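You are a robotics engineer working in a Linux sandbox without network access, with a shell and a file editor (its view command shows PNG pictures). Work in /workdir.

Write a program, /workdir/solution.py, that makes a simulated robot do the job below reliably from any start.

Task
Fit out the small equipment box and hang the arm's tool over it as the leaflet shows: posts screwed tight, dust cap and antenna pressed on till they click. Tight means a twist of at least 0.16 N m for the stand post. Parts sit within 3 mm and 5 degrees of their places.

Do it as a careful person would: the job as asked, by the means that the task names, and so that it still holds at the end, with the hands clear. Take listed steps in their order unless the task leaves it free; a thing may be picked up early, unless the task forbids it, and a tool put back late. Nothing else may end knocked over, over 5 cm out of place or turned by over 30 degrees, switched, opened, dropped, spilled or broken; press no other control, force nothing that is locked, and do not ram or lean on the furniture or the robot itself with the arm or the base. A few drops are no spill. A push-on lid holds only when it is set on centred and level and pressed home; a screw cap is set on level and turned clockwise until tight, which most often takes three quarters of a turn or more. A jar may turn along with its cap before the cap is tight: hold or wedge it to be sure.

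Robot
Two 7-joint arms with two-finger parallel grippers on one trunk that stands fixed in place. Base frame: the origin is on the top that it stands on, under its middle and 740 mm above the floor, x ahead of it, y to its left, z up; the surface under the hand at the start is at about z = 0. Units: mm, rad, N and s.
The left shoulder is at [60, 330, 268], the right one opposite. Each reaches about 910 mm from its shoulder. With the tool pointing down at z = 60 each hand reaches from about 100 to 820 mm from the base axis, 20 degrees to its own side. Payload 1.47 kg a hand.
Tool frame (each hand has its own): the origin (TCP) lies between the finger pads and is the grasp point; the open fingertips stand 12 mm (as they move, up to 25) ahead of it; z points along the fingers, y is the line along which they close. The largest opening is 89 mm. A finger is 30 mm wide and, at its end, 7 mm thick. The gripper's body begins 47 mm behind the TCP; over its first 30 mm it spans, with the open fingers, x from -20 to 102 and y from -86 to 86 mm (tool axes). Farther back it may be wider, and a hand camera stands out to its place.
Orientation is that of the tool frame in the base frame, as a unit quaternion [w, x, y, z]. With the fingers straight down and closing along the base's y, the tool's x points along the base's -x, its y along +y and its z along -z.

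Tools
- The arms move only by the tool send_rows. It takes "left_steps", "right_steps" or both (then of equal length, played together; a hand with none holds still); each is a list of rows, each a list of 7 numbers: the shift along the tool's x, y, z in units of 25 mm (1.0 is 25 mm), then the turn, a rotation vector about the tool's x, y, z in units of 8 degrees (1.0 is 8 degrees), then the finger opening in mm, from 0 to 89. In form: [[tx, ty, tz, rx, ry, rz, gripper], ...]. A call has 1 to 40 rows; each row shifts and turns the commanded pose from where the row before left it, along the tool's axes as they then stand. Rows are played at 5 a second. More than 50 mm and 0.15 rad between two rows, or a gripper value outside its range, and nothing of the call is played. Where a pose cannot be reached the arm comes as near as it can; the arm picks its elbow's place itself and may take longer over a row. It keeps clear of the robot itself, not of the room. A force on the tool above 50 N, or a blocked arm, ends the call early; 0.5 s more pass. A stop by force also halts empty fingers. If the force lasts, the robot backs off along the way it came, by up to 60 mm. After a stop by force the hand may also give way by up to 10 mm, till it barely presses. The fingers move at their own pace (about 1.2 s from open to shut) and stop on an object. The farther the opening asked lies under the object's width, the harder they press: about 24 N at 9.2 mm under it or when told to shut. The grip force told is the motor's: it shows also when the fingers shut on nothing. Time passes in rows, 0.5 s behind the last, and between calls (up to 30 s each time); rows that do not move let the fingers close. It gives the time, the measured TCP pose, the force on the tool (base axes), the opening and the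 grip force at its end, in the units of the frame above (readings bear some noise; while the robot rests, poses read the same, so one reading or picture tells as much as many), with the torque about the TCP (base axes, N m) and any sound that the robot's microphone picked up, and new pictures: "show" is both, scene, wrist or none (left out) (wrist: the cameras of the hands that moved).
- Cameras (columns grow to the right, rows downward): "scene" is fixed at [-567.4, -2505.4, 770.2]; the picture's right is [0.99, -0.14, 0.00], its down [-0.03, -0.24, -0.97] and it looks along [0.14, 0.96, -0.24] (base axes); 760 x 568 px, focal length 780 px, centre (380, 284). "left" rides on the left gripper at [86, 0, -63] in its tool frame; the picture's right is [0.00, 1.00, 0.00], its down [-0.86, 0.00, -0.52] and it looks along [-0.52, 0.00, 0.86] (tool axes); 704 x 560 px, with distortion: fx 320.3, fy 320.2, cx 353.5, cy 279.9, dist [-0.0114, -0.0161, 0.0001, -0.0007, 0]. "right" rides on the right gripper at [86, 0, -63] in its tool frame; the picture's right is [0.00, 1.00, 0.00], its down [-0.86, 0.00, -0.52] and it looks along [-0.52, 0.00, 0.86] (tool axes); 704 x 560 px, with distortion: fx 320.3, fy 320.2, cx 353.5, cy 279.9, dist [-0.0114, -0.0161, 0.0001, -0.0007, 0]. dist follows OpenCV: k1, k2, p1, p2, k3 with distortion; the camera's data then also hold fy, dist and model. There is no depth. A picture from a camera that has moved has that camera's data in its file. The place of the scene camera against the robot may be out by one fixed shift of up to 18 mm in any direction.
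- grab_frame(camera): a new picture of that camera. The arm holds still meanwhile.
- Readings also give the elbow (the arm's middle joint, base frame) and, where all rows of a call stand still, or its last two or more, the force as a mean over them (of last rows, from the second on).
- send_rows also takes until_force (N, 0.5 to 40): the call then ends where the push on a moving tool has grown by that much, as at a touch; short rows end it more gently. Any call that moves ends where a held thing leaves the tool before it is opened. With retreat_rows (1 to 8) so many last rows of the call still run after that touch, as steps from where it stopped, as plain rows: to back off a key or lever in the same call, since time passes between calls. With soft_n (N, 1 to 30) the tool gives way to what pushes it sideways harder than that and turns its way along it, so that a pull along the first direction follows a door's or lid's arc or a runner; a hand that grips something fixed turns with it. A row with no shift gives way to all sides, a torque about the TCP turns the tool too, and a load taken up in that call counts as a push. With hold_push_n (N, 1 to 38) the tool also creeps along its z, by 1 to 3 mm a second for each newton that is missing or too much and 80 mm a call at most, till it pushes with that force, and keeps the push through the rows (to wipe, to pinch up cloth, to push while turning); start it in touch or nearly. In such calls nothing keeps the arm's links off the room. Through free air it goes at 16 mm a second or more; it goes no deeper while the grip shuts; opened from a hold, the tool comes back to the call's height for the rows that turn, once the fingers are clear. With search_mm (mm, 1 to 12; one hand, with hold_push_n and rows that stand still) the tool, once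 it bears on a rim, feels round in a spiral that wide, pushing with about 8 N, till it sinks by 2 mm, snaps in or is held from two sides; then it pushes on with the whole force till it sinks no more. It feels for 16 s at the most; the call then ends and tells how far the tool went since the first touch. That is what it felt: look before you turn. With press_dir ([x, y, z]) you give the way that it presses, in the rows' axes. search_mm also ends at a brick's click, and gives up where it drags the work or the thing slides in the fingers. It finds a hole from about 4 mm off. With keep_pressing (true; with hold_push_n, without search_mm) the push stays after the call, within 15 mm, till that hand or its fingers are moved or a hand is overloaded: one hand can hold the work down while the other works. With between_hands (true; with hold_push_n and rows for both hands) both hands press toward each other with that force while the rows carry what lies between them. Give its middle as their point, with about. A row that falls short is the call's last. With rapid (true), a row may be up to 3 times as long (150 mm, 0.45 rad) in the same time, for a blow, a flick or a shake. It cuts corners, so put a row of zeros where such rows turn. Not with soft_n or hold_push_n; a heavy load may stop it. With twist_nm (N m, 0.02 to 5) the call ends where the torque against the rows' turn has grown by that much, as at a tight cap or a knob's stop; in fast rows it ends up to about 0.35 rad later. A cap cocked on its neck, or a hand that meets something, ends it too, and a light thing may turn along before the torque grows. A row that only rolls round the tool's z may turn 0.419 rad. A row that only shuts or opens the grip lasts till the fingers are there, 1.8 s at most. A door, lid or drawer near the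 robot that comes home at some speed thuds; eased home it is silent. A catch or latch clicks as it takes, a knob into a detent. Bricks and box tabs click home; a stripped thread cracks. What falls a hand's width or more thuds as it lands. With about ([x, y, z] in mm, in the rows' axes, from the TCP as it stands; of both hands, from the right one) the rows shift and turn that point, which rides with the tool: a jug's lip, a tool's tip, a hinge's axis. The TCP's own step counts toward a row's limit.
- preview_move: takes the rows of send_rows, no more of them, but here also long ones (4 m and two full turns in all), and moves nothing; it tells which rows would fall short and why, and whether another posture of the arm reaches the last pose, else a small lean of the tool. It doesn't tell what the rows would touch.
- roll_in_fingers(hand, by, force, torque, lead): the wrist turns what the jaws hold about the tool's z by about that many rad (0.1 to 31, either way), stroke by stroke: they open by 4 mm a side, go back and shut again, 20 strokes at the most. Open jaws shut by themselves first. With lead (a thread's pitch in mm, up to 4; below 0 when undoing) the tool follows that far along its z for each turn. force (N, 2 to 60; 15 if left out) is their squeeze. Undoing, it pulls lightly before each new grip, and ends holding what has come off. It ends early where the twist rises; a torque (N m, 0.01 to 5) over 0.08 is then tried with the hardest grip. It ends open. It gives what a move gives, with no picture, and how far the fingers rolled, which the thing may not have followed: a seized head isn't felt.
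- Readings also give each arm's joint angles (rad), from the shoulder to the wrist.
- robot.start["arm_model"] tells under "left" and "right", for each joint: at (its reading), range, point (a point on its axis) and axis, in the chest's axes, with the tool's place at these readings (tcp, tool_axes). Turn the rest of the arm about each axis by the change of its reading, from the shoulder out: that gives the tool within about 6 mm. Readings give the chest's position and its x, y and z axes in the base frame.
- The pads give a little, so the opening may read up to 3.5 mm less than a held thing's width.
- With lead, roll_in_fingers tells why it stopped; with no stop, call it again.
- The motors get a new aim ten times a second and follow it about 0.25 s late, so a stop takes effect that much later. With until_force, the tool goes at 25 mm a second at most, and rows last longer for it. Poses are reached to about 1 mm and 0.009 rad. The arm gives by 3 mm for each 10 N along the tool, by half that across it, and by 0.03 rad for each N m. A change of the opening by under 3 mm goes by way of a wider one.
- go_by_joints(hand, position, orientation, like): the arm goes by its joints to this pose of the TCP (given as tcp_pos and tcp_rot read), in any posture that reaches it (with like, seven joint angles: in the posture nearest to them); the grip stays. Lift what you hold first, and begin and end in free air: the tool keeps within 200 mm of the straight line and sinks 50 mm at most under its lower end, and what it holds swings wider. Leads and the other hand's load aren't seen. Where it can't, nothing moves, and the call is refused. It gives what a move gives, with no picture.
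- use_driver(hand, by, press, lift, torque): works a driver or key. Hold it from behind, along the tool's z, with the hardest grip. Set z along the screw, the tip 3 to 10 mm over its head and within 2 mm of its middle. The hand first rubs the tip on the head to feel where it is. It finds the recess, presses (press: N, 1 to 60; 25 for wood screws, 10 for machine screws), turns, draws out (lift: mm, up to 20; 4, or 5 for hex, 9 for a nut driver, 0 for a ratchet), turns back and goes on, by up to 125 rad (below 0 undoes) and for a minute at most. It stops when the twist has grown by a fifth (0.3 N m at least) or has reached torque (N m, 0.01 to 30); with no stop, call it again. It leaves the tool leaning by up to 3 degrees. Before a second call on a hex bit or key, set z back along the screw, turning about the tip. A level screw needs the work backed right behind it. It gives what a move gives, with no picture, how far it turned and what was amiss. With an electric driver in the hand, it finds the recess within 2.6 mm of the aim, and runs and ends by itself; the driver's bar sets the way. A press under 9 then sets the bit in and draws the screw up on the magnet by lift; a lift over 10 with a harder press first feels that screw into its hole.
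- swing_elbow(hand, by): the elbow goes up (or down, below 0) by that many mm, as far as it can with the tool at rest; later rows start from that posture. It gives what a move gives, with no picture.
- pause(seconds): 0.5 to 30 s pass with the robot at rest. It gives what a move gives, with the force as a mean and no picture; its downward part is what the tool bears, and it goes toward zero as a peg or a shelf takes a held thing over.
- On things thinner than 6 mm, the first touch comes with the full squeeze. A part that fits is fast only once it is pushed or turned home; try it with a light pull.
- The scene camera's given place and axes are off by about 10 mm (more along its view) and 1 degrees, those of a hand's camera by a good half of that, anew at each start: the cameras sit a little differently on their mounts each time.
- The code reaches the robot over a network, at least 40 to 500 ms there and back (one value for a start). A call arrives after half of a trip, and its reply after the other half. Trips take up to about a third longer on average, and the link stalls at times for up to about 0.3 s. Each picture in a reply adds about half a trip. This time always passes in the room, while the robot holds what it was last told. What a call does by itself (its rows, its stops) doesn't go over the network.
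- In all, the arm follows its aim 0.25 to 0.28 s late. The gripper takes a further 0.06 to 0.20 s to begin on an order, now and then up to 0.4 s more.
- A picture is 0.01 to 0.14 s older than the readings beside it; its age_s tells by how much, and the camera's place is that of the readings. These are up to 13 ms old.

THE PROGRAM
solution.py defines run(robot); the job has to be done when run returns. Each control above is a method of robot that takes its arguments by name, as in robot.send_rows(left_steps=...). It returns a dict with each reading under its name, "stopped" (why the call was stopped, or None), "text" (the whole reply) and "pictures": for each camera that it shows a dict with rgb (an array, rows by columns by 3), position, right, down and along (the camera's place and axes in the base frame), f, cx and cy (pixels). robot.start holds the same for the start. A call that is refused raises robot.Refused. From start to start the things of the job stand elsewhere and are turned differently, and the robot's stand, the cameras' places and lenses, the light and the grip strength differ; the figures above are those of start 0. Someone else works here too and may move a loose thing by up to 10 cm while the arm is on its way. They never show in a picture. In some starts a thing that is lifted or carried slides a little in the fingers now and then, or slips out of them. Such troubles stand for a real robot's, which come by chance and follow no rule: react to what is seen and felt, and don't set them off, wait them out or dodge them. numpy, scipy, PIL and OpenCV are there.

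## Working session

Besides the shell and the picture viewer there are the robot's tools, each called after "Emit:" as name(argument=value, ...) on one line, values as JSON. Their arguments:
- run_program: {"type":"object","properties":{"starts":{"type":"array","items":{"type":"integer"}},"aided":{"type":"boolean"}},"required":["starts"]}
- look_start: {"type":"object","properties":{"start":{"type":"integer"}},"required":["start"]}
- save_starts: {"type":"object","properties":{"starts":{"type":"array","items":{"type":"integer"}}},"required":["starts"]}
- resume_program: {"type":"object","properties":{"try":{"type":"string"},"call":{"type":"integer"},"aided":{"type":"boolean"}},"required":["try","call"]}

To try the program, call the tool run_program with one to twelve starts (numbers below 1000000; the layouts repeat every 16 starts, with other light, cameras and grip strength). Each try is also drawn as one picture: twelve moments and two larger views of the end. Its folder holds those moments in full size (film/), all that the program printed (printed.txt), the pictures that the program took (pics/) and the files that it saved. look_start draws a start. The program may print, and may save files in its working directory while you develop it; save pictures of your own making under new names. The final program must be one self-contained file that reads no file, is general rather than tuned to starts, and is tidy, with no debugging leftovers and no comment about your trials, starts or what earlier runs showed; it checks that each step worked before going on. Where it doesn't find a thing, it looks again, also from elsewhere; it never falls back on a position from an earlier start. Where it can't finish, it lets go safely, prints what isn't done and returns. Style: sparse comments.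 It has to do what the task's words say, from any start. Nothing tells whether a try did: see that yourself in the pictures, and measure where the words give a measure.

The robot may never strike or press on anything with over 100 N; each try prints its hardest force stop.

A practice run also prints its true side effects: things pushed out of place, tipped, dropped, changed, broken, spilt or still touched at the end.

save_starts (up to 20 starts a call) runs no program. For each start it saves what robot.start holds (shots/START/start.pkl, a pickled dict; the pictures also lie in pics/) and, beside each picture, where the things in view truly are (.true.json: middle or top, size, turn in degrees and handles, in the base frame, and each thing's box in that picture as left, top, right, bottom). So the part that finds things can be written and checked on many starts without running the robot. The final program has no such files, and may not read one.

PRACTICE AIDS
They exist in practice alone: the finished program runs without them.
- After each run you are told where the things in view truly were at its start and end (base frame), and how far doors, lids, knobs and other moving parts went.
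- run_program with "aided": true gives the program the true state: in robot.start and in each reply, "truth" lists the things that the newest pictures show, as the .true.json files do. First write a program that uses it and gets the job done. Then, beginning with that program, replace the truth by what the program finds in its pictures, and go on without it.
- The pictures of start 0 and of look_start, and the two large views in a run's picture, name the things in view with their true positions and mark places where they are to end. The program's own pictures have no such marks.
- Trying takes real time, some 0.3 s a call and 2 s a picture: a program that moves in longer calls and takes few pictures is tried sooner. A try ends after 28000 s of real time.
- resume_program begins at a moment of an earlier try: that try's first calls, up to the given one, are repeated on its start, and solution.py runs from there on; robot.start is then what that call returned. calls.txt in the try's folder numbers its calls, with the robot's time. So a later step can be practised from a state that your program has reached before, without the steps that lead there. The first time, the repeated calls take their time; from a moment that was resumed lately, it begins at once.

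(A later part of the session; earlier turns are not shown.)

```bash
cd /workdir; cat mk.sh lg.sh; cat src/10_geom* src/20_models* src/30_robot*
```

```text
#!/bin/bash
# mk.sh [final | RESUME_STATE [extra.py]]
cd /workdir
if [ "$1" = final ]; then cat src/*.py > solution.py; else cat src/*.py dev/wrap.py > solution.py
[ -n "$1" ] && [ "$1" != - ] && echo "RESUME = '/workdir/$1'" >> solution.py; [ -n "$2" ] && cat $2 >> solution.py; fi
python -c "import ast;ast.parse(open('/workdir/solution.py').read())" && wc -l solution.py
#!/bin/bash
# lg.sh RUN [marks] [width]
for g in /workdir/runs/$1*/log.txt; do echo "== $(basename $(dirname $g))"; grep "^[${2:-!+}]\|TRUE!" $g | awk '/REFUSED/{n++; if(n>1) next} !/REFUSED|found no way/{if(n>1) print "  (" n " refusals)"; n=0} /found no way$/{next} {print}' | cut -c1-${3:-160} | head -${4:-60}; done
"""Fits out the equipment box and hangs the gripper tool over it. Units: mm, N, degrees."""
import copy
import itertools
import math
import re
from collections import namedtuple
from functools import cached_property, lru_cache
from operator import itemgetter

import cv2
import numpy as np
from scipy.optimize import least_squares
from scipy.spatial.transform import Rotation

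HANDS = ("left", "right")
X, Y, Z = np.eye(3)
first = itemgetter(0)


# ---------------------------------------------------------------- frames

def frame(position=(0, 0, 0), rotation=None):
    T = np.eye(4)
    T[:3, 3] = position
    if rotation is not None:
        T[:3, :3] = rotation
    return T


def shift(x=0.0, y=0.0, z=0.0):
    return frame((x, y, z))


def up(pose, height):
    return shift(z=height) @ pose


def turn(axis, degrees):
    return frame(rotation=Rotation.from_rotvec(np.multiply(axis, math.radians(degrees))).as_matrix())


def inverse(T):
    return frame(-T[:3, :3].T @ T[:3, 3], T[:3, :3].T)


def apply(T, points):
    """Points moved by a pose, or by each of several poses."""
    offset = T[:3, 3] if T.ndim == 2 else T[:, None, :3, 3]
    return np.asarray(points, float) @ T[..., :3, :3].swapaxes(-1, -2) + offset


def unit(v):
    return v / np.maximum(np.linalg.norm(v, axis=-1, keepdims=True), 1e-9)


def rotvec(R):
    return Rotation.from_matrix(R).as_rotvec()


def heading(v):
    return math.degrees(math.atan2(v[1], v[0]))


def lean(T):
    return math.degrees(math.acos(np.clip(T[2, 2], -1, 1)))


def gap(A, B):
    """Distance and angle between two poses."""
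    return (float(np.linalg.norm(A[:3, 3] - B[:3, 3])),
            math.degrees(np.linalg.norm(rotvec(A[:3, :3].T @ B[:3, :3]))))


def nudged(T, twist, pivot):
    """T shifted by twist[:3] and turned by twist[3:] (degrees) about a point."""
    R = Rotation.from_rotvec(np.radians(twist[3:])).as_matrix()
    return frame(pivot + twist[:3] + R @ (T[:3, 3] - pivot), R @ T[:3, :3])


# ---------------------------------------------------------------- shapes

def block(hx, hy, z0, z1, x=0.0, y=0.0, r=0.0, edges="tbs"):
    """An upright prism; edges names what a camera can trust of it: top rim, bottom rim, sides, a fine seam."""
    return (x, y, z0, z1, hx, hy, r), edges


def rod(r, z0, z1, x=0.0, y=0.0, edges="tbs"):
    return block(r, r, z0, z1, x, y, r, edges)


def ring(r, z, x=0.0, y=0.0, edges="t"):
    return rod(r, z, z, x, y, edges)


def outline(row, step):
    """Points and tangents round a prism's cross-section."""
    x, y, _, _, hx, hy, r = row
    points, tangents = [], []
    for k, (sx, sy) in enumerate(((1, 1), (-1, 1), (-1, -1), (1, -1))):
        corner = np.array([x + sx * (hx - r), y + sy * (hy - r)])
        n = max(4, round(r * 1.57 / step)) if r else 0
        for a in (k + (np.arange(n) + 0.5) / max(n, 1)) * math.pi / 2:
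            points.append(corner + r * np.array([math.cos(a), math.sin(a)]))
            tangents.append([-math.sin(a), math.cos(a)])
        out = np.array([-math.sin(k * math.pi / 2), math.cos(k * math.pi / 2)])
        along = np.array([-out[1], out[0]])
        length = 2 * ((hy if k % 2 else hx) - r)
        n = round(length / step)
        for s in (np.arange(n) + 0.5) / max(n, 1) * length:
            points.append(corner + r * out + s * along)
            tangents.append(along)
    return np.array(points), np.array(tangents)


class Shape:
    """A union of upright prisms, used both to match pictures and to keep clear of things."""

    def __init__(self, *solids, step=2.5):
        self.solids, self.step = solids, step
        rows = np.array([row for row, _ in solids], float)
        self.rows = rows[rows[:, 3] > rows[:, 2]]
        x, y, z0, z1, hx, hy, _ = self.rows.T
        low = np.array([(x - hx).min(), (y - hy).min(), z0.min()])
        high = np.array([(x + hx).max(), (y + hy).max(), z1.max()])
        self.middle, self.half = (low + high) / 2, (high - low) / 2
        self.radius = np.linalg.norm(self.half)

    @lru_cache(None)
    def rims(self, near):
        """Points and tangents of the level edges; fine seams show only from near."""
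        points, tangents = [np.zeros((0, 3))], [np.zeros((0, 3))]
        for row, edges in self.solids:
            for z, key in ((row[2], "b"), (row[3], "t"), (row[3], "f"))[:2 + near]:
                if key in edges:
                    p, t = outline(row, self.step)
                    points.append(np.c_[p, np.full(len(p), z)])
                    tangents.append(np.c_[t, np.zeros(len(t))])
        return np.vstack(points), np.vstack(tangents)

    def skin(self, step):
        """Points spread over the prisms' faces."""
        points = []
        for x, y, z0, z1, hx, hy, r in self.rows:
            half = np.array([hx, hy, (z1 - z0) / 2])
            axes = [np.linspace(-1, 1, 1 + math.ceil(2 * h / step)) for h in half]
            grid = np.stack(np.meshgrid(*axes), -1).reshape(-1, 3)
            p = grid[np.abs(grid).max(1) == 1] * half
            core = np.clip(p[:, :2], r - half[:2], half[:2] - r)
            out = p[:, :2] - core
            p[:, :2] = core + unit(out) * np.minimum(r, np.linalg.norm(out, axis=1, keepdims=True))
            points.append(p + (x, y, (z0 + z1) / 2))
        return np.vstack(points)

    def distance(self, points):
        x, y, z0, z1, hx, hy, r = self.rows.T
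        dx = np.abs(points[..., 0, None] - x) - hx + r
        dy = np.abs(points[..., 1, None] - y) - hy + r
        side = np.hypot(np.maximum(dx, 0), np.maximum(dy, 0)) + np.minimum(np.maximum(dx, dy), 0) - r
        dz = np.abs(points[..., 2, None] - (z0 + z1) / 2) - (z1 - z0) / 2
        outside = np.hypot(np.maximum(side, 0), np.maximum(dz, 0))
        return (outside + np.minimum(np.maximum(side, dz), 0)).min(-1)

    def hides(self, points, eye, grow):
        """Which points the shape, grown by so much, hides from the eye."""
        ray = eye - points
        ray = np.where(np.abs(ray) < 1e-6, 1e-6, ray)
        hidden = np.zeros(len(points), bool)
        for x, y, z0, z1, hx, hy, r in self.rows:
            o = points - (x, y, (z0 + z1) / 2)
            trim = 0 if r == hx else 0.3 * r
            half = np.maximum(np.array([hx - trim, hy - trim, (z1 - z0) / 2]) + grow, 0)
            a, b = (-half - o) / ray, (half - o) / ray
            enter, leave = np.minimum(a, b).max(1), np.maximum(a, b).min(1)
            if r == hx:
                aa = (ray[:, :2] ** 2).sum(1)
                mid = -(o[:, :2] * ray[:, :2]).sum(1) / aa
                span = mid ** 2 - ((o[:, :2] ** 2).sum(1) - (r + grow) ** 2) / aa
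                span = np.where(span > 0, np.sqrt(np.abs(span)), -1)
                enter, leave = np.maximum(enter, mid - span), np.minimum(leave, mid + span)
            hidden |= np.maximum(enter, 0) < np.minimum(leave, 1)
        return hidden

    def edges(self, eye):
        """Edge points seen from the eye, with their tangents."""
        points, tangents = ([part] for part in self.rims(bool(np.linalg.norm(eye - self.middle) < 220)))
        for (x, y, z0, z1, hx, hy, r), edges in self.solids:
            if "s" not in edges:
                continue
            n = max(1, round((z1 - z0) / self.step))
            zs = z0 + (np.arange(n) + 0.5) / n * (z1 - z0)
            for sx, sy in itertools.product((1, -1), repeat=2):
                corner = np.array([x + sx * (hx - r), y + sy * (hy - r)])
                to_eye = eye[:2] - corner
                spread = math.acos(min(1.0, r / max(np.linalg.norm(to_eye), 1e-6)))
                angles = math.atan2(to_eye[1], to_eye[0]) + np.array([spread, -spread] if r else [0])
                for out in np.c_[np.cos(angles), np.sin(angles)]:
                    if not r or (spread and out[0] * sx >= 0 and out[1] * sy >= 0):
                        points.append(np.c_[np.tile(corner + r * out, (n, 1)), zs])
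                        tangents.append(np.tile(Z, (n, 1)))
        points, tangents = np.vstack(points), np.vstack(tangents)
        seen = ~self.hides(points, eye, -0.25)
        return points[seen], tangents[seen]


def clearance(points, solids, most):
    """Each point's distance from the nearest of the placed shapes, up to most."""
    flat = points.reshape(-1, 3)
    room, low, high = np.full(len(flat), float(most)), flat.min(0), flat.max(0)
    for shape, T in solids:
        middle = apply(T, shape.middle)
        if np.linalg.norm(middle - np.clip(middle, low, high)) < shape.radius + most:
            local = apply(inverse(T), flat)
            near = (np.abs(local - shape.middle) < shape.half + most).all(1)
            room[near] = np.minimum(room[near], shape.distance(local[near]))
    return room.reshape(points.shape[:-1])


# ---------------------------------------------------------------- the things

LID = 70.0
POST_STUDS = ((-85, 36), (85, 36))
NEST_STUDS = ((-98, -50), (66, -50), (110, -50))
CONNECTOR, JACK = (-8, -58), (133, 70)
PEGS = ((-40, 50), (40, 50), (0, 0))

BOX = Shape(block(151, 91, 0, LID, r=15, edges="t"),
            *(rod(5, LID, 82.5, *p) for p in POST_STUDS),
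            *(rod(5, LID, 80, *p) for p in NEST_STUDS),
            rod(14, LID, 76, *CONNECTOR, edges=""), rod(12.1, 76, 87.5, *CONNECTOR, edges="t"),
            rod(8.3, 87.5, 91, *CONNECTOR, edges=""), rod(3.8, 91, 100, *CONNECTOR, edges="t"),
            rod(9, LID, 76, *JACK, edges="t"), rod(4, 76, 86, *JACK, edges="s"), step=3)
PEG_BLOCK = Shape(block(60, 70, 0, 26), ring(4, 26, -30, -50), ring(4, 26, 30, -50),
                  *(rod(4, 26, 37, *p, edges="") for p in PEGS), step=4)
CRADLE = Shape(block(64.6, 40.2, 0, 2.5, edges="t"),
               *(block(3.8, 28, 2.5, 100, x, edges="ts") for x in (-35, 35)),
               *(block(3.8, 2.5, 100, 106, x, y, edges="") for x in (-35, 35) for y in (-25.5, 25.5)), step=5)
LEAFLET = Shape(block(210, 1, 0, 304, y=1), block(207, 70, 3, 130, y=72, edges=""), step=10)
POST = Shape(rod(13, 0, 75.6, edges="bs"), rod(13.5, 75.6, 105.6, edges="ts"),
             rod(5.4, 105.6, 119, edges="s"), rod(4, 119, 123, edges=""), ring(2.7, 123, edges="f"))
ROUND_NEST = Shape(rod(25, 0, 34.4), ring(25, 15.2, edges="f"),
                   rod(6.9, 34.4, 41.8, edges="ts"), rod(4, 41.8, 54, edges="s"))
OBLONG_NEST = Shape(block(38.3, 22.3, 0, 35.7), block(38.3, 22.3, 14.4, 14.4, edges="f"),
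                    *(rod(6.9, 35.7, 41.8, x, edges="ts") for x in (-22, 22)),
                    *(rod(4, 41.8, 54, x, edges="s") for x in (-22, 22)))
ANTENNA = Shape(rod(7.7, 0, 38, edges="bs"), rod(4.5, 38, 99, edges="s"), rod(3.3, 99, 101.5, edges="t"))
CAP = Shape(rod(12.4, 0, 18.5, edges="bs"), rod(11.1, 18.5, 20, edges="t"), ring(12.4, 12.7, edges="f"), step=2)
BRIDGE = Shape(*(block(37, 28, 0, 12, x, edges="") for x in (-66, 66)),
               *(block(32, 4.5, 0, 12, y=y, edges="") for y in (-23.5, 23.5)),
               block(103, 28, 0, 0, edges="t"), block(103, 28, 12, 12, edges="t"), block(29, 19, 12, 12, edges="t"),
               *(ring(5.7, 12, x) for x in (-85, 85)), *(ring(4, 12, x) for x in (-45, 45)), step=3)
TOOL = Shape(block(20, 8, 0, 46, edges=""), block(24, 16.8, 46, 60, edges=""),
             block(27.7, 16.8, 60, 94.4, edges="s"),
             block(56.1, 22, 94.4, 102), rod(21.6, 102, 128, edges="s"), rod(20.4, 128, 130.4, edges="t"),
             ring(15.8, 130.4), ring(7.1, 130.4), *(ring(3.6, 102, x) for x in (-45, 45)))
PIN = Shape(rod(7.8, 0, 18.7, edges="bs"), rod(6.6, 18.7, 20, edges="t"),
            rod(2.8, -19, 0, edges="s"), rod(2, -21, -19, edges=""), step=1.5)

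UNSEEN, WOOD, LIGHT, GREY, DARK, RED, ORANGE, SALMON, YELLOW, BLUE = range(10)


def lying(height, tilt=90, axis=X):
    return shift(z=height) @ turn(axis, tilt)


class Kind:
    """A sort of thing. It looks the same every so many degrees (0: round), and lies in other ways after a fall."""

    def __init__(self, name, shape, paints, symmetry, rest=np.eye(4), falls=()):
        self.name, self.shape, self.paints, self.symmetry = name, shape, paints, symmetry
        self.rest, self.falls = rest, falls

    def leanings(self):
        """Poses in which it may lean on something, its lowest point on the level."""
        for tilt, axis in itertools.product(range(10, 180, 25), (X, Y) if self.symmetry else (X,)):
            yield lying(-self.lowest(turn(axis, tilt)), tilt, axis)

    def lowest(self, pose):
        return apply(pose, self.shape.skin(4))[:, 2].min()


METAL = (LIGHT, GREY, DARK)
KINDS = {kind.name: kind for kind in (
    Kind("box", BOX, METAL, 360),
    Kind("leaflet", LEAFLET, (LIGHT, GREY), 360, turn(X, -29)),
    Kind("peg block", PEG_BLOCK, (GREY, DARK), 360),
    Kind("cradle", CRADLE, (YELLOW,), 180),
    Kind("post", POST, (LIGHT, GREY), 0, falls=[lying(13.2)]),
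    Kind("antenna", ANTENNA, (DARK,), 0, falls=[lying(8.3, 92)]),
    Kind("bridge", BRIDGE, (BLUE,), 180),
    Kind("tool", TOOL, METAL, 180, falls=[lying(9.3, 82.5), lying(13, 66, Y), lying(130.4, 180)]),
    Kind("round nest", ROUND_NEST, (ORANGE,), 0, falls=[lying(25), lying(42.7, 138)]),
    Kind("oblong nest", OBLONG_NEST, (SALMON,), 180, falls=[lying(22.3), lying(38.3, 90, Y), lying(42.2, 138)]),
    Kind("cap", CAP, (YELLOW,), 0, falls=[lying(12.4), lying(20, 180)]),
    Kind("pin", PIN, (RED,), 0, lying(8), [lying(20, 180)]))}


class Seat:
    """A thing's place: its kind, what it goes on, its pose there, and how far above that it first meets it."""

    def __init__(self, name, base, pose, entry):
        self.name, self.base, self.pose, self.entry, self.rise = name, base, pose, entry, entry + 45


SEATS = [*(Seat("post", "box", shift(*stud, LID), 13) for stud in POST_STUDS),
         Seat("round nest", "box", shift(-98, -50, LID), 10),
         Seat("oblong nest", "box", shift(88, -50, LID), 10),
         Seat("antenna", "box", shift(*JACK, 76), 10),
         Seat("cap", "box", shift(*CONNECTOR, 88), 12),
         Seat("bridge", "box", shift(0, 36, 175.8), 18),
         Seat("tool", "bridge", shift(z=12 - 94.3), 95),
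         *(Seat("pin", "tool", shift(x, 0, 101.8), 21) for x in (-45, 45))]
PITCH, THREAD, TIGHT = 1.5, 5, 0.23


# ---------------------------------------------------------------- the robot's build

DOWN = turn(Y, 180)
MOUNT = frame((86.15, 0.1, -63.65), turn(Y, -31.16)[:3, :3] @ turn(Z, 90)[:3, :3])
# what stands out from a gripper: the camera, its bracket, a housing opposite, and a plug
FITTINGS = Shape(block(20, 22, -100, -52, x=92), block(32, 14, -150, -85, x=62),
                 block(12, 17, -119, -81, x=-44), block(12, 13, -175, -150, y=50))
POLE = [(Shape(rod(48, 0, 75), block(82, 27, 60, 92, x=-10)), np.eye(4)),
        (Shape(rod(20, 0, 900)), shift(z=90) @ turn(Y, -16))]


def fingertip(opening):
    """How far the fingertips stand ahead of the TCP; they swing on 55 mm links."""
    return math.sqrt(55 ** 2 - (opening / 2 - 9) ** 2) - 30


@lru_cache(None)
def gripper(opening):
    tip, inner = fingertip(opening), opening / 2
    solids = [block(25, 52, -80, -47, x=5, r=12), block(38, 52, -150, -80, r=25)]
    for half, y0, y1, z0, z1 in ((15, inner, inner + 7, tip - 10, tip),
                                 (15, inner, inner + 13, tip - 42, tip - 10),
                                 (15, inner + 2, inner + 25, tip - 55, tip - 38),
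                                 (13, 20, 52 + 0.76 * inner, -95, tip - 52)):
        solids += [block(half, (y1 - y0) / 2, z0, z1, y=side * (y0 + y1) / 2) for side in (1, -1)]
    return Shape(*solids)


@lru_cache(None)
def hand_skin(opening, step):
    """Points on a hand: this far apart at the fingers, wider on its body."""
    shape = gripper(opening)
    fingers, body = shape.skin(step), shape.skin(2.5 * step)
    return np.vstack([fingers[fingers[:, 2] > -20], body[body[:, 2] <= -20], FITTINGS.skin(2.5 * step)])


class Arm:
    """One arm's joints, worked on many postures at once."""

    GIRTHS = np.array([52] * 5 + [52] * 2 + [46] * 5 + [44] * 4)
    UPPER = 5
    # third, fifth and sixth joint of the postures from which a pose is sought
    SEEDS = np.array([(0, 0, 1.4), (0, 1.6, 1.4), (0, -1.6, 1.4), (0, 0, -0.8),
                      (0.6, -0.6, 1.4), (-0.6, 0.6, 1.4), (0.3, 2.7, -1.2), (-0.3, -2.7, -1.2)])

    def __init__(self, start, name):
        model = start["arm_model"][name]
        chest = frame(start["chest position"], np.transpose(start["chest axes"]))
        self.name, self.at = name, np.array(model["at"])
        self.low, self.high = np.transpose(model["range"])
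        self.points, self.axes = apply(chest, model["point"]), unit(model["axis"] @ chest[:3, :3].T)
        self.tcp = chest @ frame(model["tcp"], np.transpose(model["tool_axes"]))
        self.foot = Shape(rod(63, 0, 12), rod(48, 0, 300)), shift(*self.points[0, :2])

    def forward(self, q):
        """The TCP's poses, and each joint's point and axis."""
        turns = Rotation.from_rotvec(((q - self.at)[..., None] * self.axes).reshape(-1, 3))
        turns = turns.as_matrix().reshape(-1, 7, 3, 3)
        moved, points, axes = np.tile(np.eye(4), (len(q), 1, 1)), [], []
        for i in range(7):
            points.append(moved[:, :3, :3] @ self.points[i] + moved[:, :3, 3])
            axes.append(moved[:, :3, :3] @ self.axes[i])
            moved[:, :3, :3] = moved[:, :3, :3] @ turns[:, i]
            moved[:, :3, 3] = points[i] - moved[:, :3, :3] @ self.points[i]
        return moved @ self.tcp, np.stack(points, 1), np.stack(axes, 1)

    def solve(self, targets, q):
        """Postures near q that reach the targets with the third joint held, and their strain."""
        q = np.array(np.broadcast_to(q, (len(targets), 7)), float)
        misses = np.ones(len(q))
        for _ in range(25):
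            busy = misses > 1e-4
            if not busy.any():
                break
            poses, points, axes = self.forward(q[busy])
            twist = targets[busy, :3, :3] @ poses[:, :3, :3].swapaxes(1, 2)
            sine = (twist - twist.swapaxes(1, 2))[:, (2, 0, 1), (1, 2, 0)] / 2
            angle = np.arctan2(np.linalg.norm(sine, axis=1), (np.trace(twist, axis1=1, axis2=2) - 1) / 2)
            error = np.c_[(targets[busy, :3, 3] - poses[:, :3, 3]) / 300, unit(sine) * angle[:, None]]
            misses[busy] = np.abs(error).max(1)
            slopes = np.concatenate([np.cross(axes, poses[:, None, :3, 3] - points) / 300, axes], 2)
            slopes[:, 2] = 0
            step = slopes @ np.linalg.solve(slopes.swapaxes(1, 2) @ slopes + 1e-3 * np.eye(6), error[..., None])
            q[busy] += step[..., 0] / np.maximum(1, np.abs(step).max(1) / 0.5)
        q[:, ::2] = (q[:, ::2] + math.pi) % (2 * math.pi) - math.pi
        slack = np.minimum(q - self.low, self.high - q)
        strain = (0.3 * np.abs(q[:, 4]) + 0.1 * np.abs(q[:, 6]) + np.abs(q[:, 2]) + (q[:, 3] - 2.1) ** 2
                  + 5 * np.maximum(0.5 - slack, 0).sum(1) + 5 * np.maximum(0.4 - np.abs(q[:, 5]), 0)
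                  + 3 * (q[:, 5] < 0))
        reached = (misses < 2e-3) & (slack.min(1) > 0.1) & (q[:, 3] > 0.6)
        return q, np.where(reached, strain, np.inf)

    def postures(self, targets):
        """Several postures for each target, with their strain."""
        targets = np.repeat(targets, len(self.SEEDS), 0)
        wrist = targets[:, :3, 3] - 247 * targets[:, :3, 2] - self.points[0]
        q = np.tile([0, 0.2, 0, 2, 0, 0, 0], (len(targets), 1))
        q[:, [2, 4, 5]] = np.resize(self.SEEDS, (len(q), 3))
        q[:, 0] = np.arctan2(wrist[:, 1], wrist[:, 0]) * self.axes[0, 2] - q[:, 2]
        poses, _, axes = self.forward(q)
        x, wanted = poses[:, :3, 0], targets[:, :3, 0]
        q[:, 6] = np.arctan2((np.cross(x, wanted) * axes[:, 6]).sum(1), (x * wanted).sum(1))
        q, strain = self.solve(targets, q)
        return q.reshape(-1, len(self.SEEDS), 7), strain.reshape(-1, len(self.SEEDS))

    def balls(self, q):
        """Middles of the balls that make up the links, from the shoulder out."""
        _, points, axes = self.forward(q)
        shoulder, top, elbow, wrist, flange = (points[:, i] for i in (1, 2, 3, 4, 6))
        crook = wrist - axes[:, 4] * ((wrist - elbow) * axes[:, 4]).sum(1, keepdims=True)
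        knuckle = flange - axes[:, 6] * ((flange - wrist) * axes[:, 6]).sum(1, keepdims=True)
        return np.stack([*(shoulder + s * axes[:, 1] for s in (-50, 50)),
                         *(shoulder + s * (top - shoulder) for s in (0.3, 0.55, 0.8)),
                         *(elbow + s * axes[:, 3] for s in (-40, 40)),
                         *(crook + s * (wrist - crook) for s in (0.1, 0.28, 0.46, 0.64, 0.82)),
                         *(wrist + s * axes[:, 5] for s in (-35, 35)), knuckle, (knuckle + flange) / 2], 1)

    @lru_cache(8)
    def body(self, joints):
        """The arm and its open hand as placed shapes."""
        q = np.array([joints])
        balls, pose = self.balls(q)[0], self.forward(q)[0][0]
        links = Shape(*(rod(r, z - 0.8 * r, z + 0.8 * r, x, y, "") for (x, y, z), r in zip(balls, self.GIRTHS)))
        return [self.foot, (links, np.eye(4)), (gripper(89), pose), (FITTINGS, pose)]
```

```bash
cd /workdir; cat src/40_vision.py src/45_find.py
```

```text
# ---------------------------------------------------------------- pictures

def sample(image, uv):
    """The image at these points, given in rows."""
    return cv2.remap(image, uv.astype(np.float32), None, cv2.INTER_LINEAR)


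class Camera:
    """A hand's camera: where on the hand it is told to be, how its true place differs, how the table looks to it."""

    def __init__(self):
        self.places, self.fix, self.wood = [], np.eye(4), np.zeros(3, np.float32)

    @property
    def mount(self):
        return frame(np.median(self.places, 0), MOUNT[:3, :3])


class View:
    """A picture, with the robot's own parts that stood in its way."""

    def __init__(self, picture, camera, robot_parts):
        self.camera, self.robot_parts = camera, robot_parts
        axes = np.column_stack([picture[k] for k in ("right", "down", "along")])
        self.told = frame(picture["position"], Rotation.from_matrix(axes).as_matrix())
        self.focal = np.array([picture["f"], picture.get("fy", picture["f"])])
        self.centre = np.array([picture["cx"], picture["cy"]]) - 0.5
        self.dist = np.array(picture.get("dist", np.zeros(5)), float)
        self.rgb = np.ascontiguousarray(picture["rgb"], np.uint8)
        self.size = np.array(self.rgb.shape[1::-1])

    @property
    def pose(self):
        return self.told @ self.camera.fix

    @property
    def hand_pose(self):
        return self.told @ inverse(self.camera.mount)

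    @property
    def eye(self):
        return self.pose[:3, 3]

    def project(self, points):
        """Pixels of base-frame points, and which of them are in the picture."""
        pose = self.pose
        c = (points - pose[:3, 3]) @ pose[:3, :3]
        depth = np.maximum(c[..., 2], 1e-3)
        x, y = c[..., 0] / depth, c[..., 1] / depth
        r = np.minimum(x * x + y * y, 3.0)
        k1, k2, p1, p2, k3 = self.dist
        scale = 1 + r * (k1 + r * (k2 + r * k3))
        uv = np.stack([x * scale + 2 * p1 * x * y + p2 * (r + 2 * x * x),
                       y * scale + 2 * p2 * x * y + p1 * (r + 2 * y * y)], -1) * self.focal + self.centre
        return uv, (r < 3) & (depth > 45) & (uv > 3).all(-1) & (uv < self.size - 4).all(-1)

    def rays(self, uv):
        """Unit rays through pixels, in the camera's own axes."""
        flat = cv2.undistortPoints(((uv - self.centre) / self.focal)[:, None], np.eye(3), self.dist)
        return unit(np.c_[flat[:, 0], np.ones(len(uv))])

    @cached_property
    def lab(self):
        lab = cv2.cvtColor(self.rgb.astype(np.float32) / 255, cv2.COLOR_RGB2LAB)
        return cv2.GaussianBlur(lab * np.float32([2.55, 2.5, 2.5]), (0, 0), 0.7)

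    @cached_property
    def grain(self):
        """Edge direction as a doubled angle, scaled from 0 (no edge) to 1; sharp and blurred."""
        gx, gy = (cv2.Sobel(self.lab, -1, i, 1 - i, scale=1 / 8) for i in (1, 0))
        doubled = np.dstack([(gx * gx - gy * gy).sum(2), 2 * (gx * gy).sum(2)])
        strength = (gx * gx + gy * gy).sum(2)
        sharp = doubled / (strength + cv2.dilate(strength, np.ones((3, 3))) + 40)[..., None] * 2
        return sharp, cv2.GaussianBlur(sharp, (0, 0), 2)

    def tints(self):
        """Red and blue against green, and brightness, as logarithms."""
        r, g, b = np.log(cv2.GaussianBlur(self.rgb, (0, 0), 0.8).astype(np.float32) + 8).transpose(2, 0, 1)
        return np.dstack([r - g, b - g, g])

    @cached_property
    def paints(self):
        """Each pixel's paint; UNSEEN where the robot itself is in the way."""
        red, blue, light = (self.tints() - self.camera.wood).transpose(2, 0, 1)
        paints = np.select(
            [red < -0.5, red > 0.5, (blue < -0.5) & (red < 0.2), (red > 0.08) & (red + blue > 0.21),
             red > 0.14, light < -1.05, light < -0.3, blue < 0.1],
            [BLUE, RED, YELLOW, SALMON, ORANGE, DARK, GREY, WOOD], LIGHT).astype(np.uint8)
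        w, h = self.size // 8
        uv = np.stack(np.meshgrid(np.arange(w), np.arange(h)), -1).reshape(-1, 2) * 8 + 3.5
        own = hidden(apply(self.pose, self.rays(uv) * 250), self.eye, self.robot_parts, 3)
        own = cv2.resize(own.reshape(h, w).astype(np.uint8), paints.shape[::-1], interpolation=cv2.INTER_NEAREST)
        paints[own > 0] = UNSEEN
        return paints


def hidden(points, eye, blockers, grow):
    """Which points lie behind one of the placed shapes."""
    out = np.zeros(len(points), bool)
    if not len(points):
        return out
    rays = points - eye
    for shape, T in blockers:
        middle = apply(T, shape.middle) - eye
        along = np.clip(rays @ middle / (rays * rays).sum(1), 0, 1)
        near = np.linalg.norm(middle - rays * along[:, None], axis=1) < shape.radius + grow
        if near.any():
            back = inverse(T)
            out[near] |= shape.hides(apply(back, points[near]), apply(back, eye), grow)
    return out


def screened(points, eye, blockers):
    """Which points lie behind or at the very edge of placed shapes, not counting those that they rest on."""
    return hidden(points + 4 * unit(eye - points), eye, blockers, 1.0)


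class Group:
    """Placed shapes that are matched to pictures as one."""

    def __init__(self, parts):
        self.parts, self.middle = parts, parts[0][0].middle

    def edges(self, eye):
        found = []
        for i, (shape, T) in enumerate(self.parts):
            points, tangents = shape.edges(apply(inverse(T), eye))
            points = apply(T, points)
            seen = ~screened(points, eye, self.parts[:i] + self.parts[i + 1:])
            found.append(np.c_[points, tangents @ T[:3, :3].T][seen])
        return np.hsplit(np.vstack(found), 2)


def balance(camera, views):
    """Learns the table's colour as this camera shows it."""
    table = np.mgrid[0:600:15, -500:500:15, 0:1].reshape(3, -1).T.astype(float)
    tints = []
    for view in views:
        uv, shown = view.project(table)
        tints.append(sample(view.tints(), uv[shown][None])[0])
    tints = np.vstack(tints)
    warmth = tints[:, 0] - tints[:, 1]
    camera.wood = np.median(tints[warmth > np.percentile(warmth, 80) - 0.15], 0)


def calibrate(views):
    """Finds how each camera really sits, from features that the pictures share."""
    cameras = list({id(v.camera): v.camera for v in views}.values())
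    sift, matcher = cv2.SIFT_create(2500, contrastThreshold=0.008), cv2.BFMatcher()
    features = []
    for view in views:
        keys, notes = sift.detectAndCompute(cv2.cvtColor(view.rgb, cv2.COLOR_RGB2GRAY), None)
        rays = view.rays(np.array([k.pt for k in keys]) - 0.25)
        free = ~hidden(apply(view.told, rays * 300), view.eye, view.robot_parts, 14)
        notes = np.sqrt(notes / notes.sum(1, keepdims=True))
        features.append((rays[free], notes[free]))
    pairs, rays = [], []
    for i, j in itertools.combinations(range(len(views)), 2):
        if np.linalg.norm(views[i].eye - views[j].eye) < 450:
            for best, second in matcher.knnMatch(features[i][1], features[j][1], k=2):
                if best.distance < 0.8 * second.distance:
                    pairs.append((i, j))
                    rays.append((features[i][0][best.queryIdx], features[j][0][best.trainIdx]))
    pairs, rays = np.array(pairs), np.array(rays)
    told = np.array([v.told for v in views])
    owner = [cameras.index(v.camera) for v in views]

    def fixes(x):
        return np.array([nudged(np.eye(4), twist, np.zeros(3)) for twist in x.reshape(-1, 6)])

    def meet(x, use):
        poses = (told @ fixes(x)[owner])[pairs[use]]
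        a, b = np.einsum("nkij,nkj->kni", poses[..., :3, :3], rays[use])
        between, normal = poses[:, 1, :3, 3] - poses[:, 0, :3, 3], np.cross(a, b)
        sine = np.maximum(np.linalg.norm(normal, axis=1), 1e-6)
        s, t = ((np.cross(between, d) * normal).sum(1) / sine ** 2 for d in (b, a))
        pixel = np.hypot(s, t) / views[0].focal[0] + 1e-6
        height = (poses[:, 0, 2, 3] + a[:, 2] * s + poses[:, 1, 2, 3] + b[:, 2] * t) / 2
        sane = (np.minimum(s, t) > 100) & (np.maximum(s, t) < 800) & (sine > 0.12)
        return (between * normal).sum(1) / sine / pixel, height * sine / pixel, sane

    def residuals(x, use, table):
        miss, height, _ = meet(x, use)
        return np.r_[miss, height[table[use]], x / np.tile([60, 60, 60, 6, 6, 6], len(cameras))]

    x = np.zeros(6 * len(cameras))
    for limit in (16, 6, 2.5, 1.2, 1.0):
        miss, height, sane = meet(x, slice(None))
        use, table = sane & (np.abs(miss) < limit), np.abs(height) < (limit if limit < 3 else 0)
        x = least_squares(residuals, x, args=(use, table), loss="cauchy", f_scale=limit / 4).x
    for camera, fix in zip(cameras, fixes(x)):
        camera.fix = fix


class Sight:
    """The edge points of a placed shape that one view shows, and how a small move shifts them."""

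    def __init__(self, shape, T, view, blockers, moves, most):
        eye = view.eye
        points, tangents = shape.edges(apply(inverse(T), eye))
        points, tangents = apply(T, points), tangents @ T[:3, :3].T
        uv, shown = view.project(points)
        shown[shown] = ~(hidden(points[shown], eye, view.robot_parts, 2.5) | screened(points[shown], eye, blockers))
        lengths = np.linalg.norm(np.cross(tangents, unit(points - eye)), axis=1)
        total = lengths @ shown
        keep = np.searchsorted(np.cumsum(lengths * shown), np.linspace(0.4, total - 0.4, min(most, int(total))))
        self.view, self.share = view, total / max(lengths.sum(), 1)
        points, self.uv = points[keep], uv[keep]
        along = unit(view.project(points + 0.1 * tangents[keep])[0] - self.uv)
        self.normal = along[:, ::-1] * (1, -1)
        arms = points - apply(T, shape.middle)
        flow = moves[:, None, :3] + np.cross(np.radians(moves[:, None, 3:]), arms)
        self.flow = (view.project(points + 0.01 * flow)[0] - self.uv) / 0.01

    def support(self, steps, blurred):
        """Summed edge support after each of these steps along the moves."""
        nx, ny = self.normal.T
        grain = sample(self.view.grain[blurred], self.uv + np.tensordot(steps, self.flow, 1))
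        return grain[..., 0] @ (nx * nx - ny * ny) + grain[..., 1] @ (2 * nx * ny)

    def offsets(self, reach):
        """For each point the distance to the likeliest edge across it, in pixels, and its weight."""
        s = np.arange(-reach - 0.5, reach + 0.6, 0.25)
        uv = (self.uv[:, None] + self.normal[:, None] * s[:, None]).astype(np.float32)
        profile = cv2.remap(self.view.lab, uv, None, cv2.INTER_CUBIC)
        slope, s = np.linalg.norm(profile[:, 4:] - profile[:, :-4], axis=2), s[2:-2]
        before, here, after = slope[:, :-2], slope[:, 1:-1], slope[:, 2:]
        peaks = here * ((here >= before) & (here > after))
        i, j = np.arange(len(uv)), (peaks * np.exp(-(s[1:-1] / reach) ** 2)).argmax(1)
        bend = np.minimum(before - 2 * here + after, -1e-6)[i, j]
        offset = s[1:-1][j] + np.clip(0.125 * (before - after)[i, j] / bend, -0.25, 0.25)
        return offset, peaks[i, j] ** 2 / (peaks[i, j] ** 2 + 80)


def sights(shape, T, views, blockers, moves, most):
    found = (Sight(shape, T, view, blockers, moves, most) for view in views)
    return [s for s in found if len(s.uv) >= 6]


def match(shape, T, views, blockers):
    """How well the pictures bear a pose out (0 to 1), and how many whole views' worth they show."""
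    seen = sights(shape, T, views, blockers, np.eye(6)[:1], 400)
    shown = sum(s.share for s in seen)
    total = sum(s.support(np.zeros((1, 1)), False)[0] / len(s.uv) * s.share for s in seen)
    return total / max(shown, 1e-6), shown


def seek(shape, T, views, blockers, moves, rounds=(1, 0.4)):
    """The best pose within about one of each of the moves (rows of shifts and turns)."""
    random = np.random.default_rng(0)
    for scale in rounds:
        seen = sights(shape, T, views, blockers, moves, 90)
        if not seen:
            break
        best = np.zeros(len(moves))
        for spread, blurred in ((scale, True), (scale / 3, True), (scale / 6, False)):
            steps = best + spread * random.uniform(-1, 1, (50 * len(moves), len(moves)))
            steps[0] = best
            best = steps[sum(s.support(steps, blurred) * s.share / len(s.uv) for s in seen).argmax()]
        T = nudged(T, best @ moves, apply(T, shape.middle))
    return T


def polish(shape, T, views, blockers, moves, reaches=(3, 2, 1.5)):
    """The pose fitted to the edges, with the moves' sizes as a weak prior."""
    moved = np.zeros(len(moves))
    for reach in reaches:
        seen = sights(shape, T, views, blockers, moves, 400)
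        if not seen:
            break
        slopes = np.vstack([(s.flow * s.normal).sum(2).T for s in seen])
        offset, trust = np.hstack([s.offsets(reach) for s in seen])
        step = np.zeros(len(moves))
        for width in np.geomspace(reach, reach / 4, 4):
            w = trust / (1 + ((offset - slopes @ step) / width) ** 2) ** 2 / 4
            step = np.linalg.solve(slopes.T @ (slopes * w[:, None]) + np.eye(len(moves)),
                                   slopes.T @ (w * offset) - moved)
        T, moved = nudged(T, step @ moves, apply(T, shape.middle)), moved + step
    return T


# ---------------------------------------------------------------- finding things

BENCH = ((-120, -720), (780, 720))
CELL = 4


class Votes:
    """What paints a set of views shows at each spot over a patch of the bench, level by level."""

    def __init__(self, views, patch=BENCH):
        self.views, self.patch, self.counts = views, patch, {}
        self.spots = np.stack(np.meshgrid(*(np.arange(a, b, CELL, dtype=float) for a, b in zip(*patch)),
                                          indexing="ij"), -1)

    def level(self, z):
        return np.dstack([self.spots, np.full(self.spots.shape[:2], z)])

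    def likeness(self, paints, z, taken):
        """From below -1 where the table is seen through a spot, to 1 where it has these paints."""
        points = self.level(z)
        if z not in self.counts:
            counts = np.zeros((BLUE + 1, *points.shape[:2]), np.uint8)
            for view in self.views:
                uv, shown = view.project(points)
                u, v = np.rint(uv[shown]).astype(int).T
                counts[(view.paints[v, u], *np.nonzero(shown))] += 1
            self.counts[z] = counts
        counts = self.counts[z].astype(np.float32)
        like, wood = counts[list(paints)].sum(0), counts[WOOD]
        other = counts[WOOD + 1:].sum(0) - like
        likeness = (like - 1.5 * wood) / (like + wood + 0.5 * other + 0.3)
        for shape, T in taken:
            near = np.linalg.norm(points - apply(T, shape.middle), axis=2) < shape.radius
            near[near] = shape.distance(apply(inverse(T), points[near])) < 2
            likeness[near] = np.minimum(likeness[near], 0)
        return likeness

    def table(self):
        """The space over the table top, as a placed shape."""
        wood = cv2.morphologyEx(np.uint8(self.likeness((), 0, []) < -1), cv2.MORPH_OPEN, np.ones((9, 9)))
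        (x, y), (length, width), yaw = cv2.minAreaRect(np.float32(self.spots[wood > 0]))
        return Shape(block(length / 2, width / 2, -900, 900, edges="")), shift(x, y) @ turn(Z, yaw)

    def guesses(self, kind, rest, taken, most):
        """Poses at which the thing, resting so, would explain the paints best."""
        shape, middle = kind.shape, apply(rest, kind.shape.middle)
        rest = shift(-middle[0], -middle[1]) @ rest
        cloud = shape.middle + np.random.default_rng(0).uniform(-1, 1, (20000, 3)) * shape.radius
        heights = apply(rest, cloud[shape.distance(cloud) < 0])[:, 2]
        levels = sorted({4 + 8 * int(z // 8) for z in np.percentile(heights, (45, 70, 88))})
        stride = 2 if shape.radius > 150 else 1
        maps = [self.likeness(kind.paints, z, taken)[::stride, ::stride] for z in levels]
        n = math.ceil((shape.radius + 16) / CELL / stride)
        around = np.mgrid[-n:n + 1, -n:n + 1, 0:1][..., 0].transpose(1, 2, 0) * CELL * stride
        span = 360 if lean(rest) > 1 else kind.symmetry
        yaws = np.linspace(0, span, round(span * max(shape.radius, 28) / 800) or 1, endpoint=False)
        scores = np.zeros((len(yaws), *maps[0].shape), np.float32)
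        for score, yaw in zip(scores, yaws):
            for z, likeness in zip(levels, maps):
                d = shape.distance(apply(inverse(turn(Z, yaw) @ rest), around + Z * z))
                inside, outside = np.clip(0.5 - d / CELL, 0, 1), (d > 4) & (d < 16)
                kernel = inside / max(inside.sum(), 1) - 0.4 * outside / outside.sum()
                score += cv2.filter2D(likeness, -1, kernel.astype(np.float32)) / len(levels)
        spots, found, best = self.spots[::stride, ::stride], [], scores.max()
        while len(found) < most and scores.max() > max(0.2, 0.6 * best):
            k, i, j = np.unravel_index(scores.argmax(), scores.shape)
            found.append((float(scores[k, i, j]), shift(*spots[i, j]) @ turn(Z, yaws[k]) @ rest))
            alike = np.abs((yaws - yaws[k] + span / 2) % max(span, 1) - span / 2) < 25
            near = np.linalg.norm(spots - spots[i, j], axis=2) < 8 + 0.25 * shape.radius
            scores[alike[:, None, None] & near] = -1
        return found


def freedom(kind, T, size, tilting=False):
    """The moves a thing has where it rests, each shifting it by about so many mm."""
    angle = math.degrees(size / kind.shape.radius)
    moves = [np.r_[size * X, 0, 0, 0], np.r_[size * Y, 0, 0, 0]]
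    if kind.symmetry or lean(T) > 20:
        moves.append(np.r_[0, 0, 0, angle * Z])
    if tilting:
        across = [axis for axis in T[:3, :3].T[:3 if kind.symmetry else 2]]
        moves = moves[:2] + [np.r_[size * Z, 0, 0, 0]] + [np.r_[0, 0, 0, angle * axis] for axis in across]
    return np.array(moves)


def nearest(views, point, count):
    """The views that show a point best."""
    shown = [v for v in views if v.project(point)[1] and not hidden(point[None], v.eye, v.robot_parts, 0)[0]]
    return sorted(shown or views, key=lambda v: np.linalg.norm(v.eye - point))[:count]


def settle(kind, T, views, others, size, tilting=False):
    """The best supported pose within about so many mm of this one, with its score."""
    views = nearest(views, apply(T, kind.shape.middle), 10)
    T = seek(kind.shape, T, views, others, freedom(kind, T, size, tilting))
    T = polish(kind.shape, T, views, others, freedom(kind, T, min(size, 4), tilting))
    score, shown = match(kind.shape, T, views, others)
    return score * shown / (shown + 0.1), T


def find(kind, rest, votes, others, tilting=False):
    """The best supported pose of a thing that rests so among the others, with its score."""
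    tried = []
    for vote, T in votes.guesses(kind, rest, others, 10):
        views = nearest(votes.views, apply(T, kind.shape.middle), 7)
        T = seek(kind.shape, T, views, others, freedom(kind, T, 6 + kind.shape.radius / 15, tilting), (1,))
        score, shown = match(kind.shape, T, views, others)
        tried.append((score * shown / (shown + 0.3) * vote ** 0.5, T))
    tried.sort(key=first, reverse=True)
    return max((settle(kind, T, votes.views, others, 8 if tilting else 4, tilting) for _, T in tried[:3]),
               key=first, default=(0.0, None))
```

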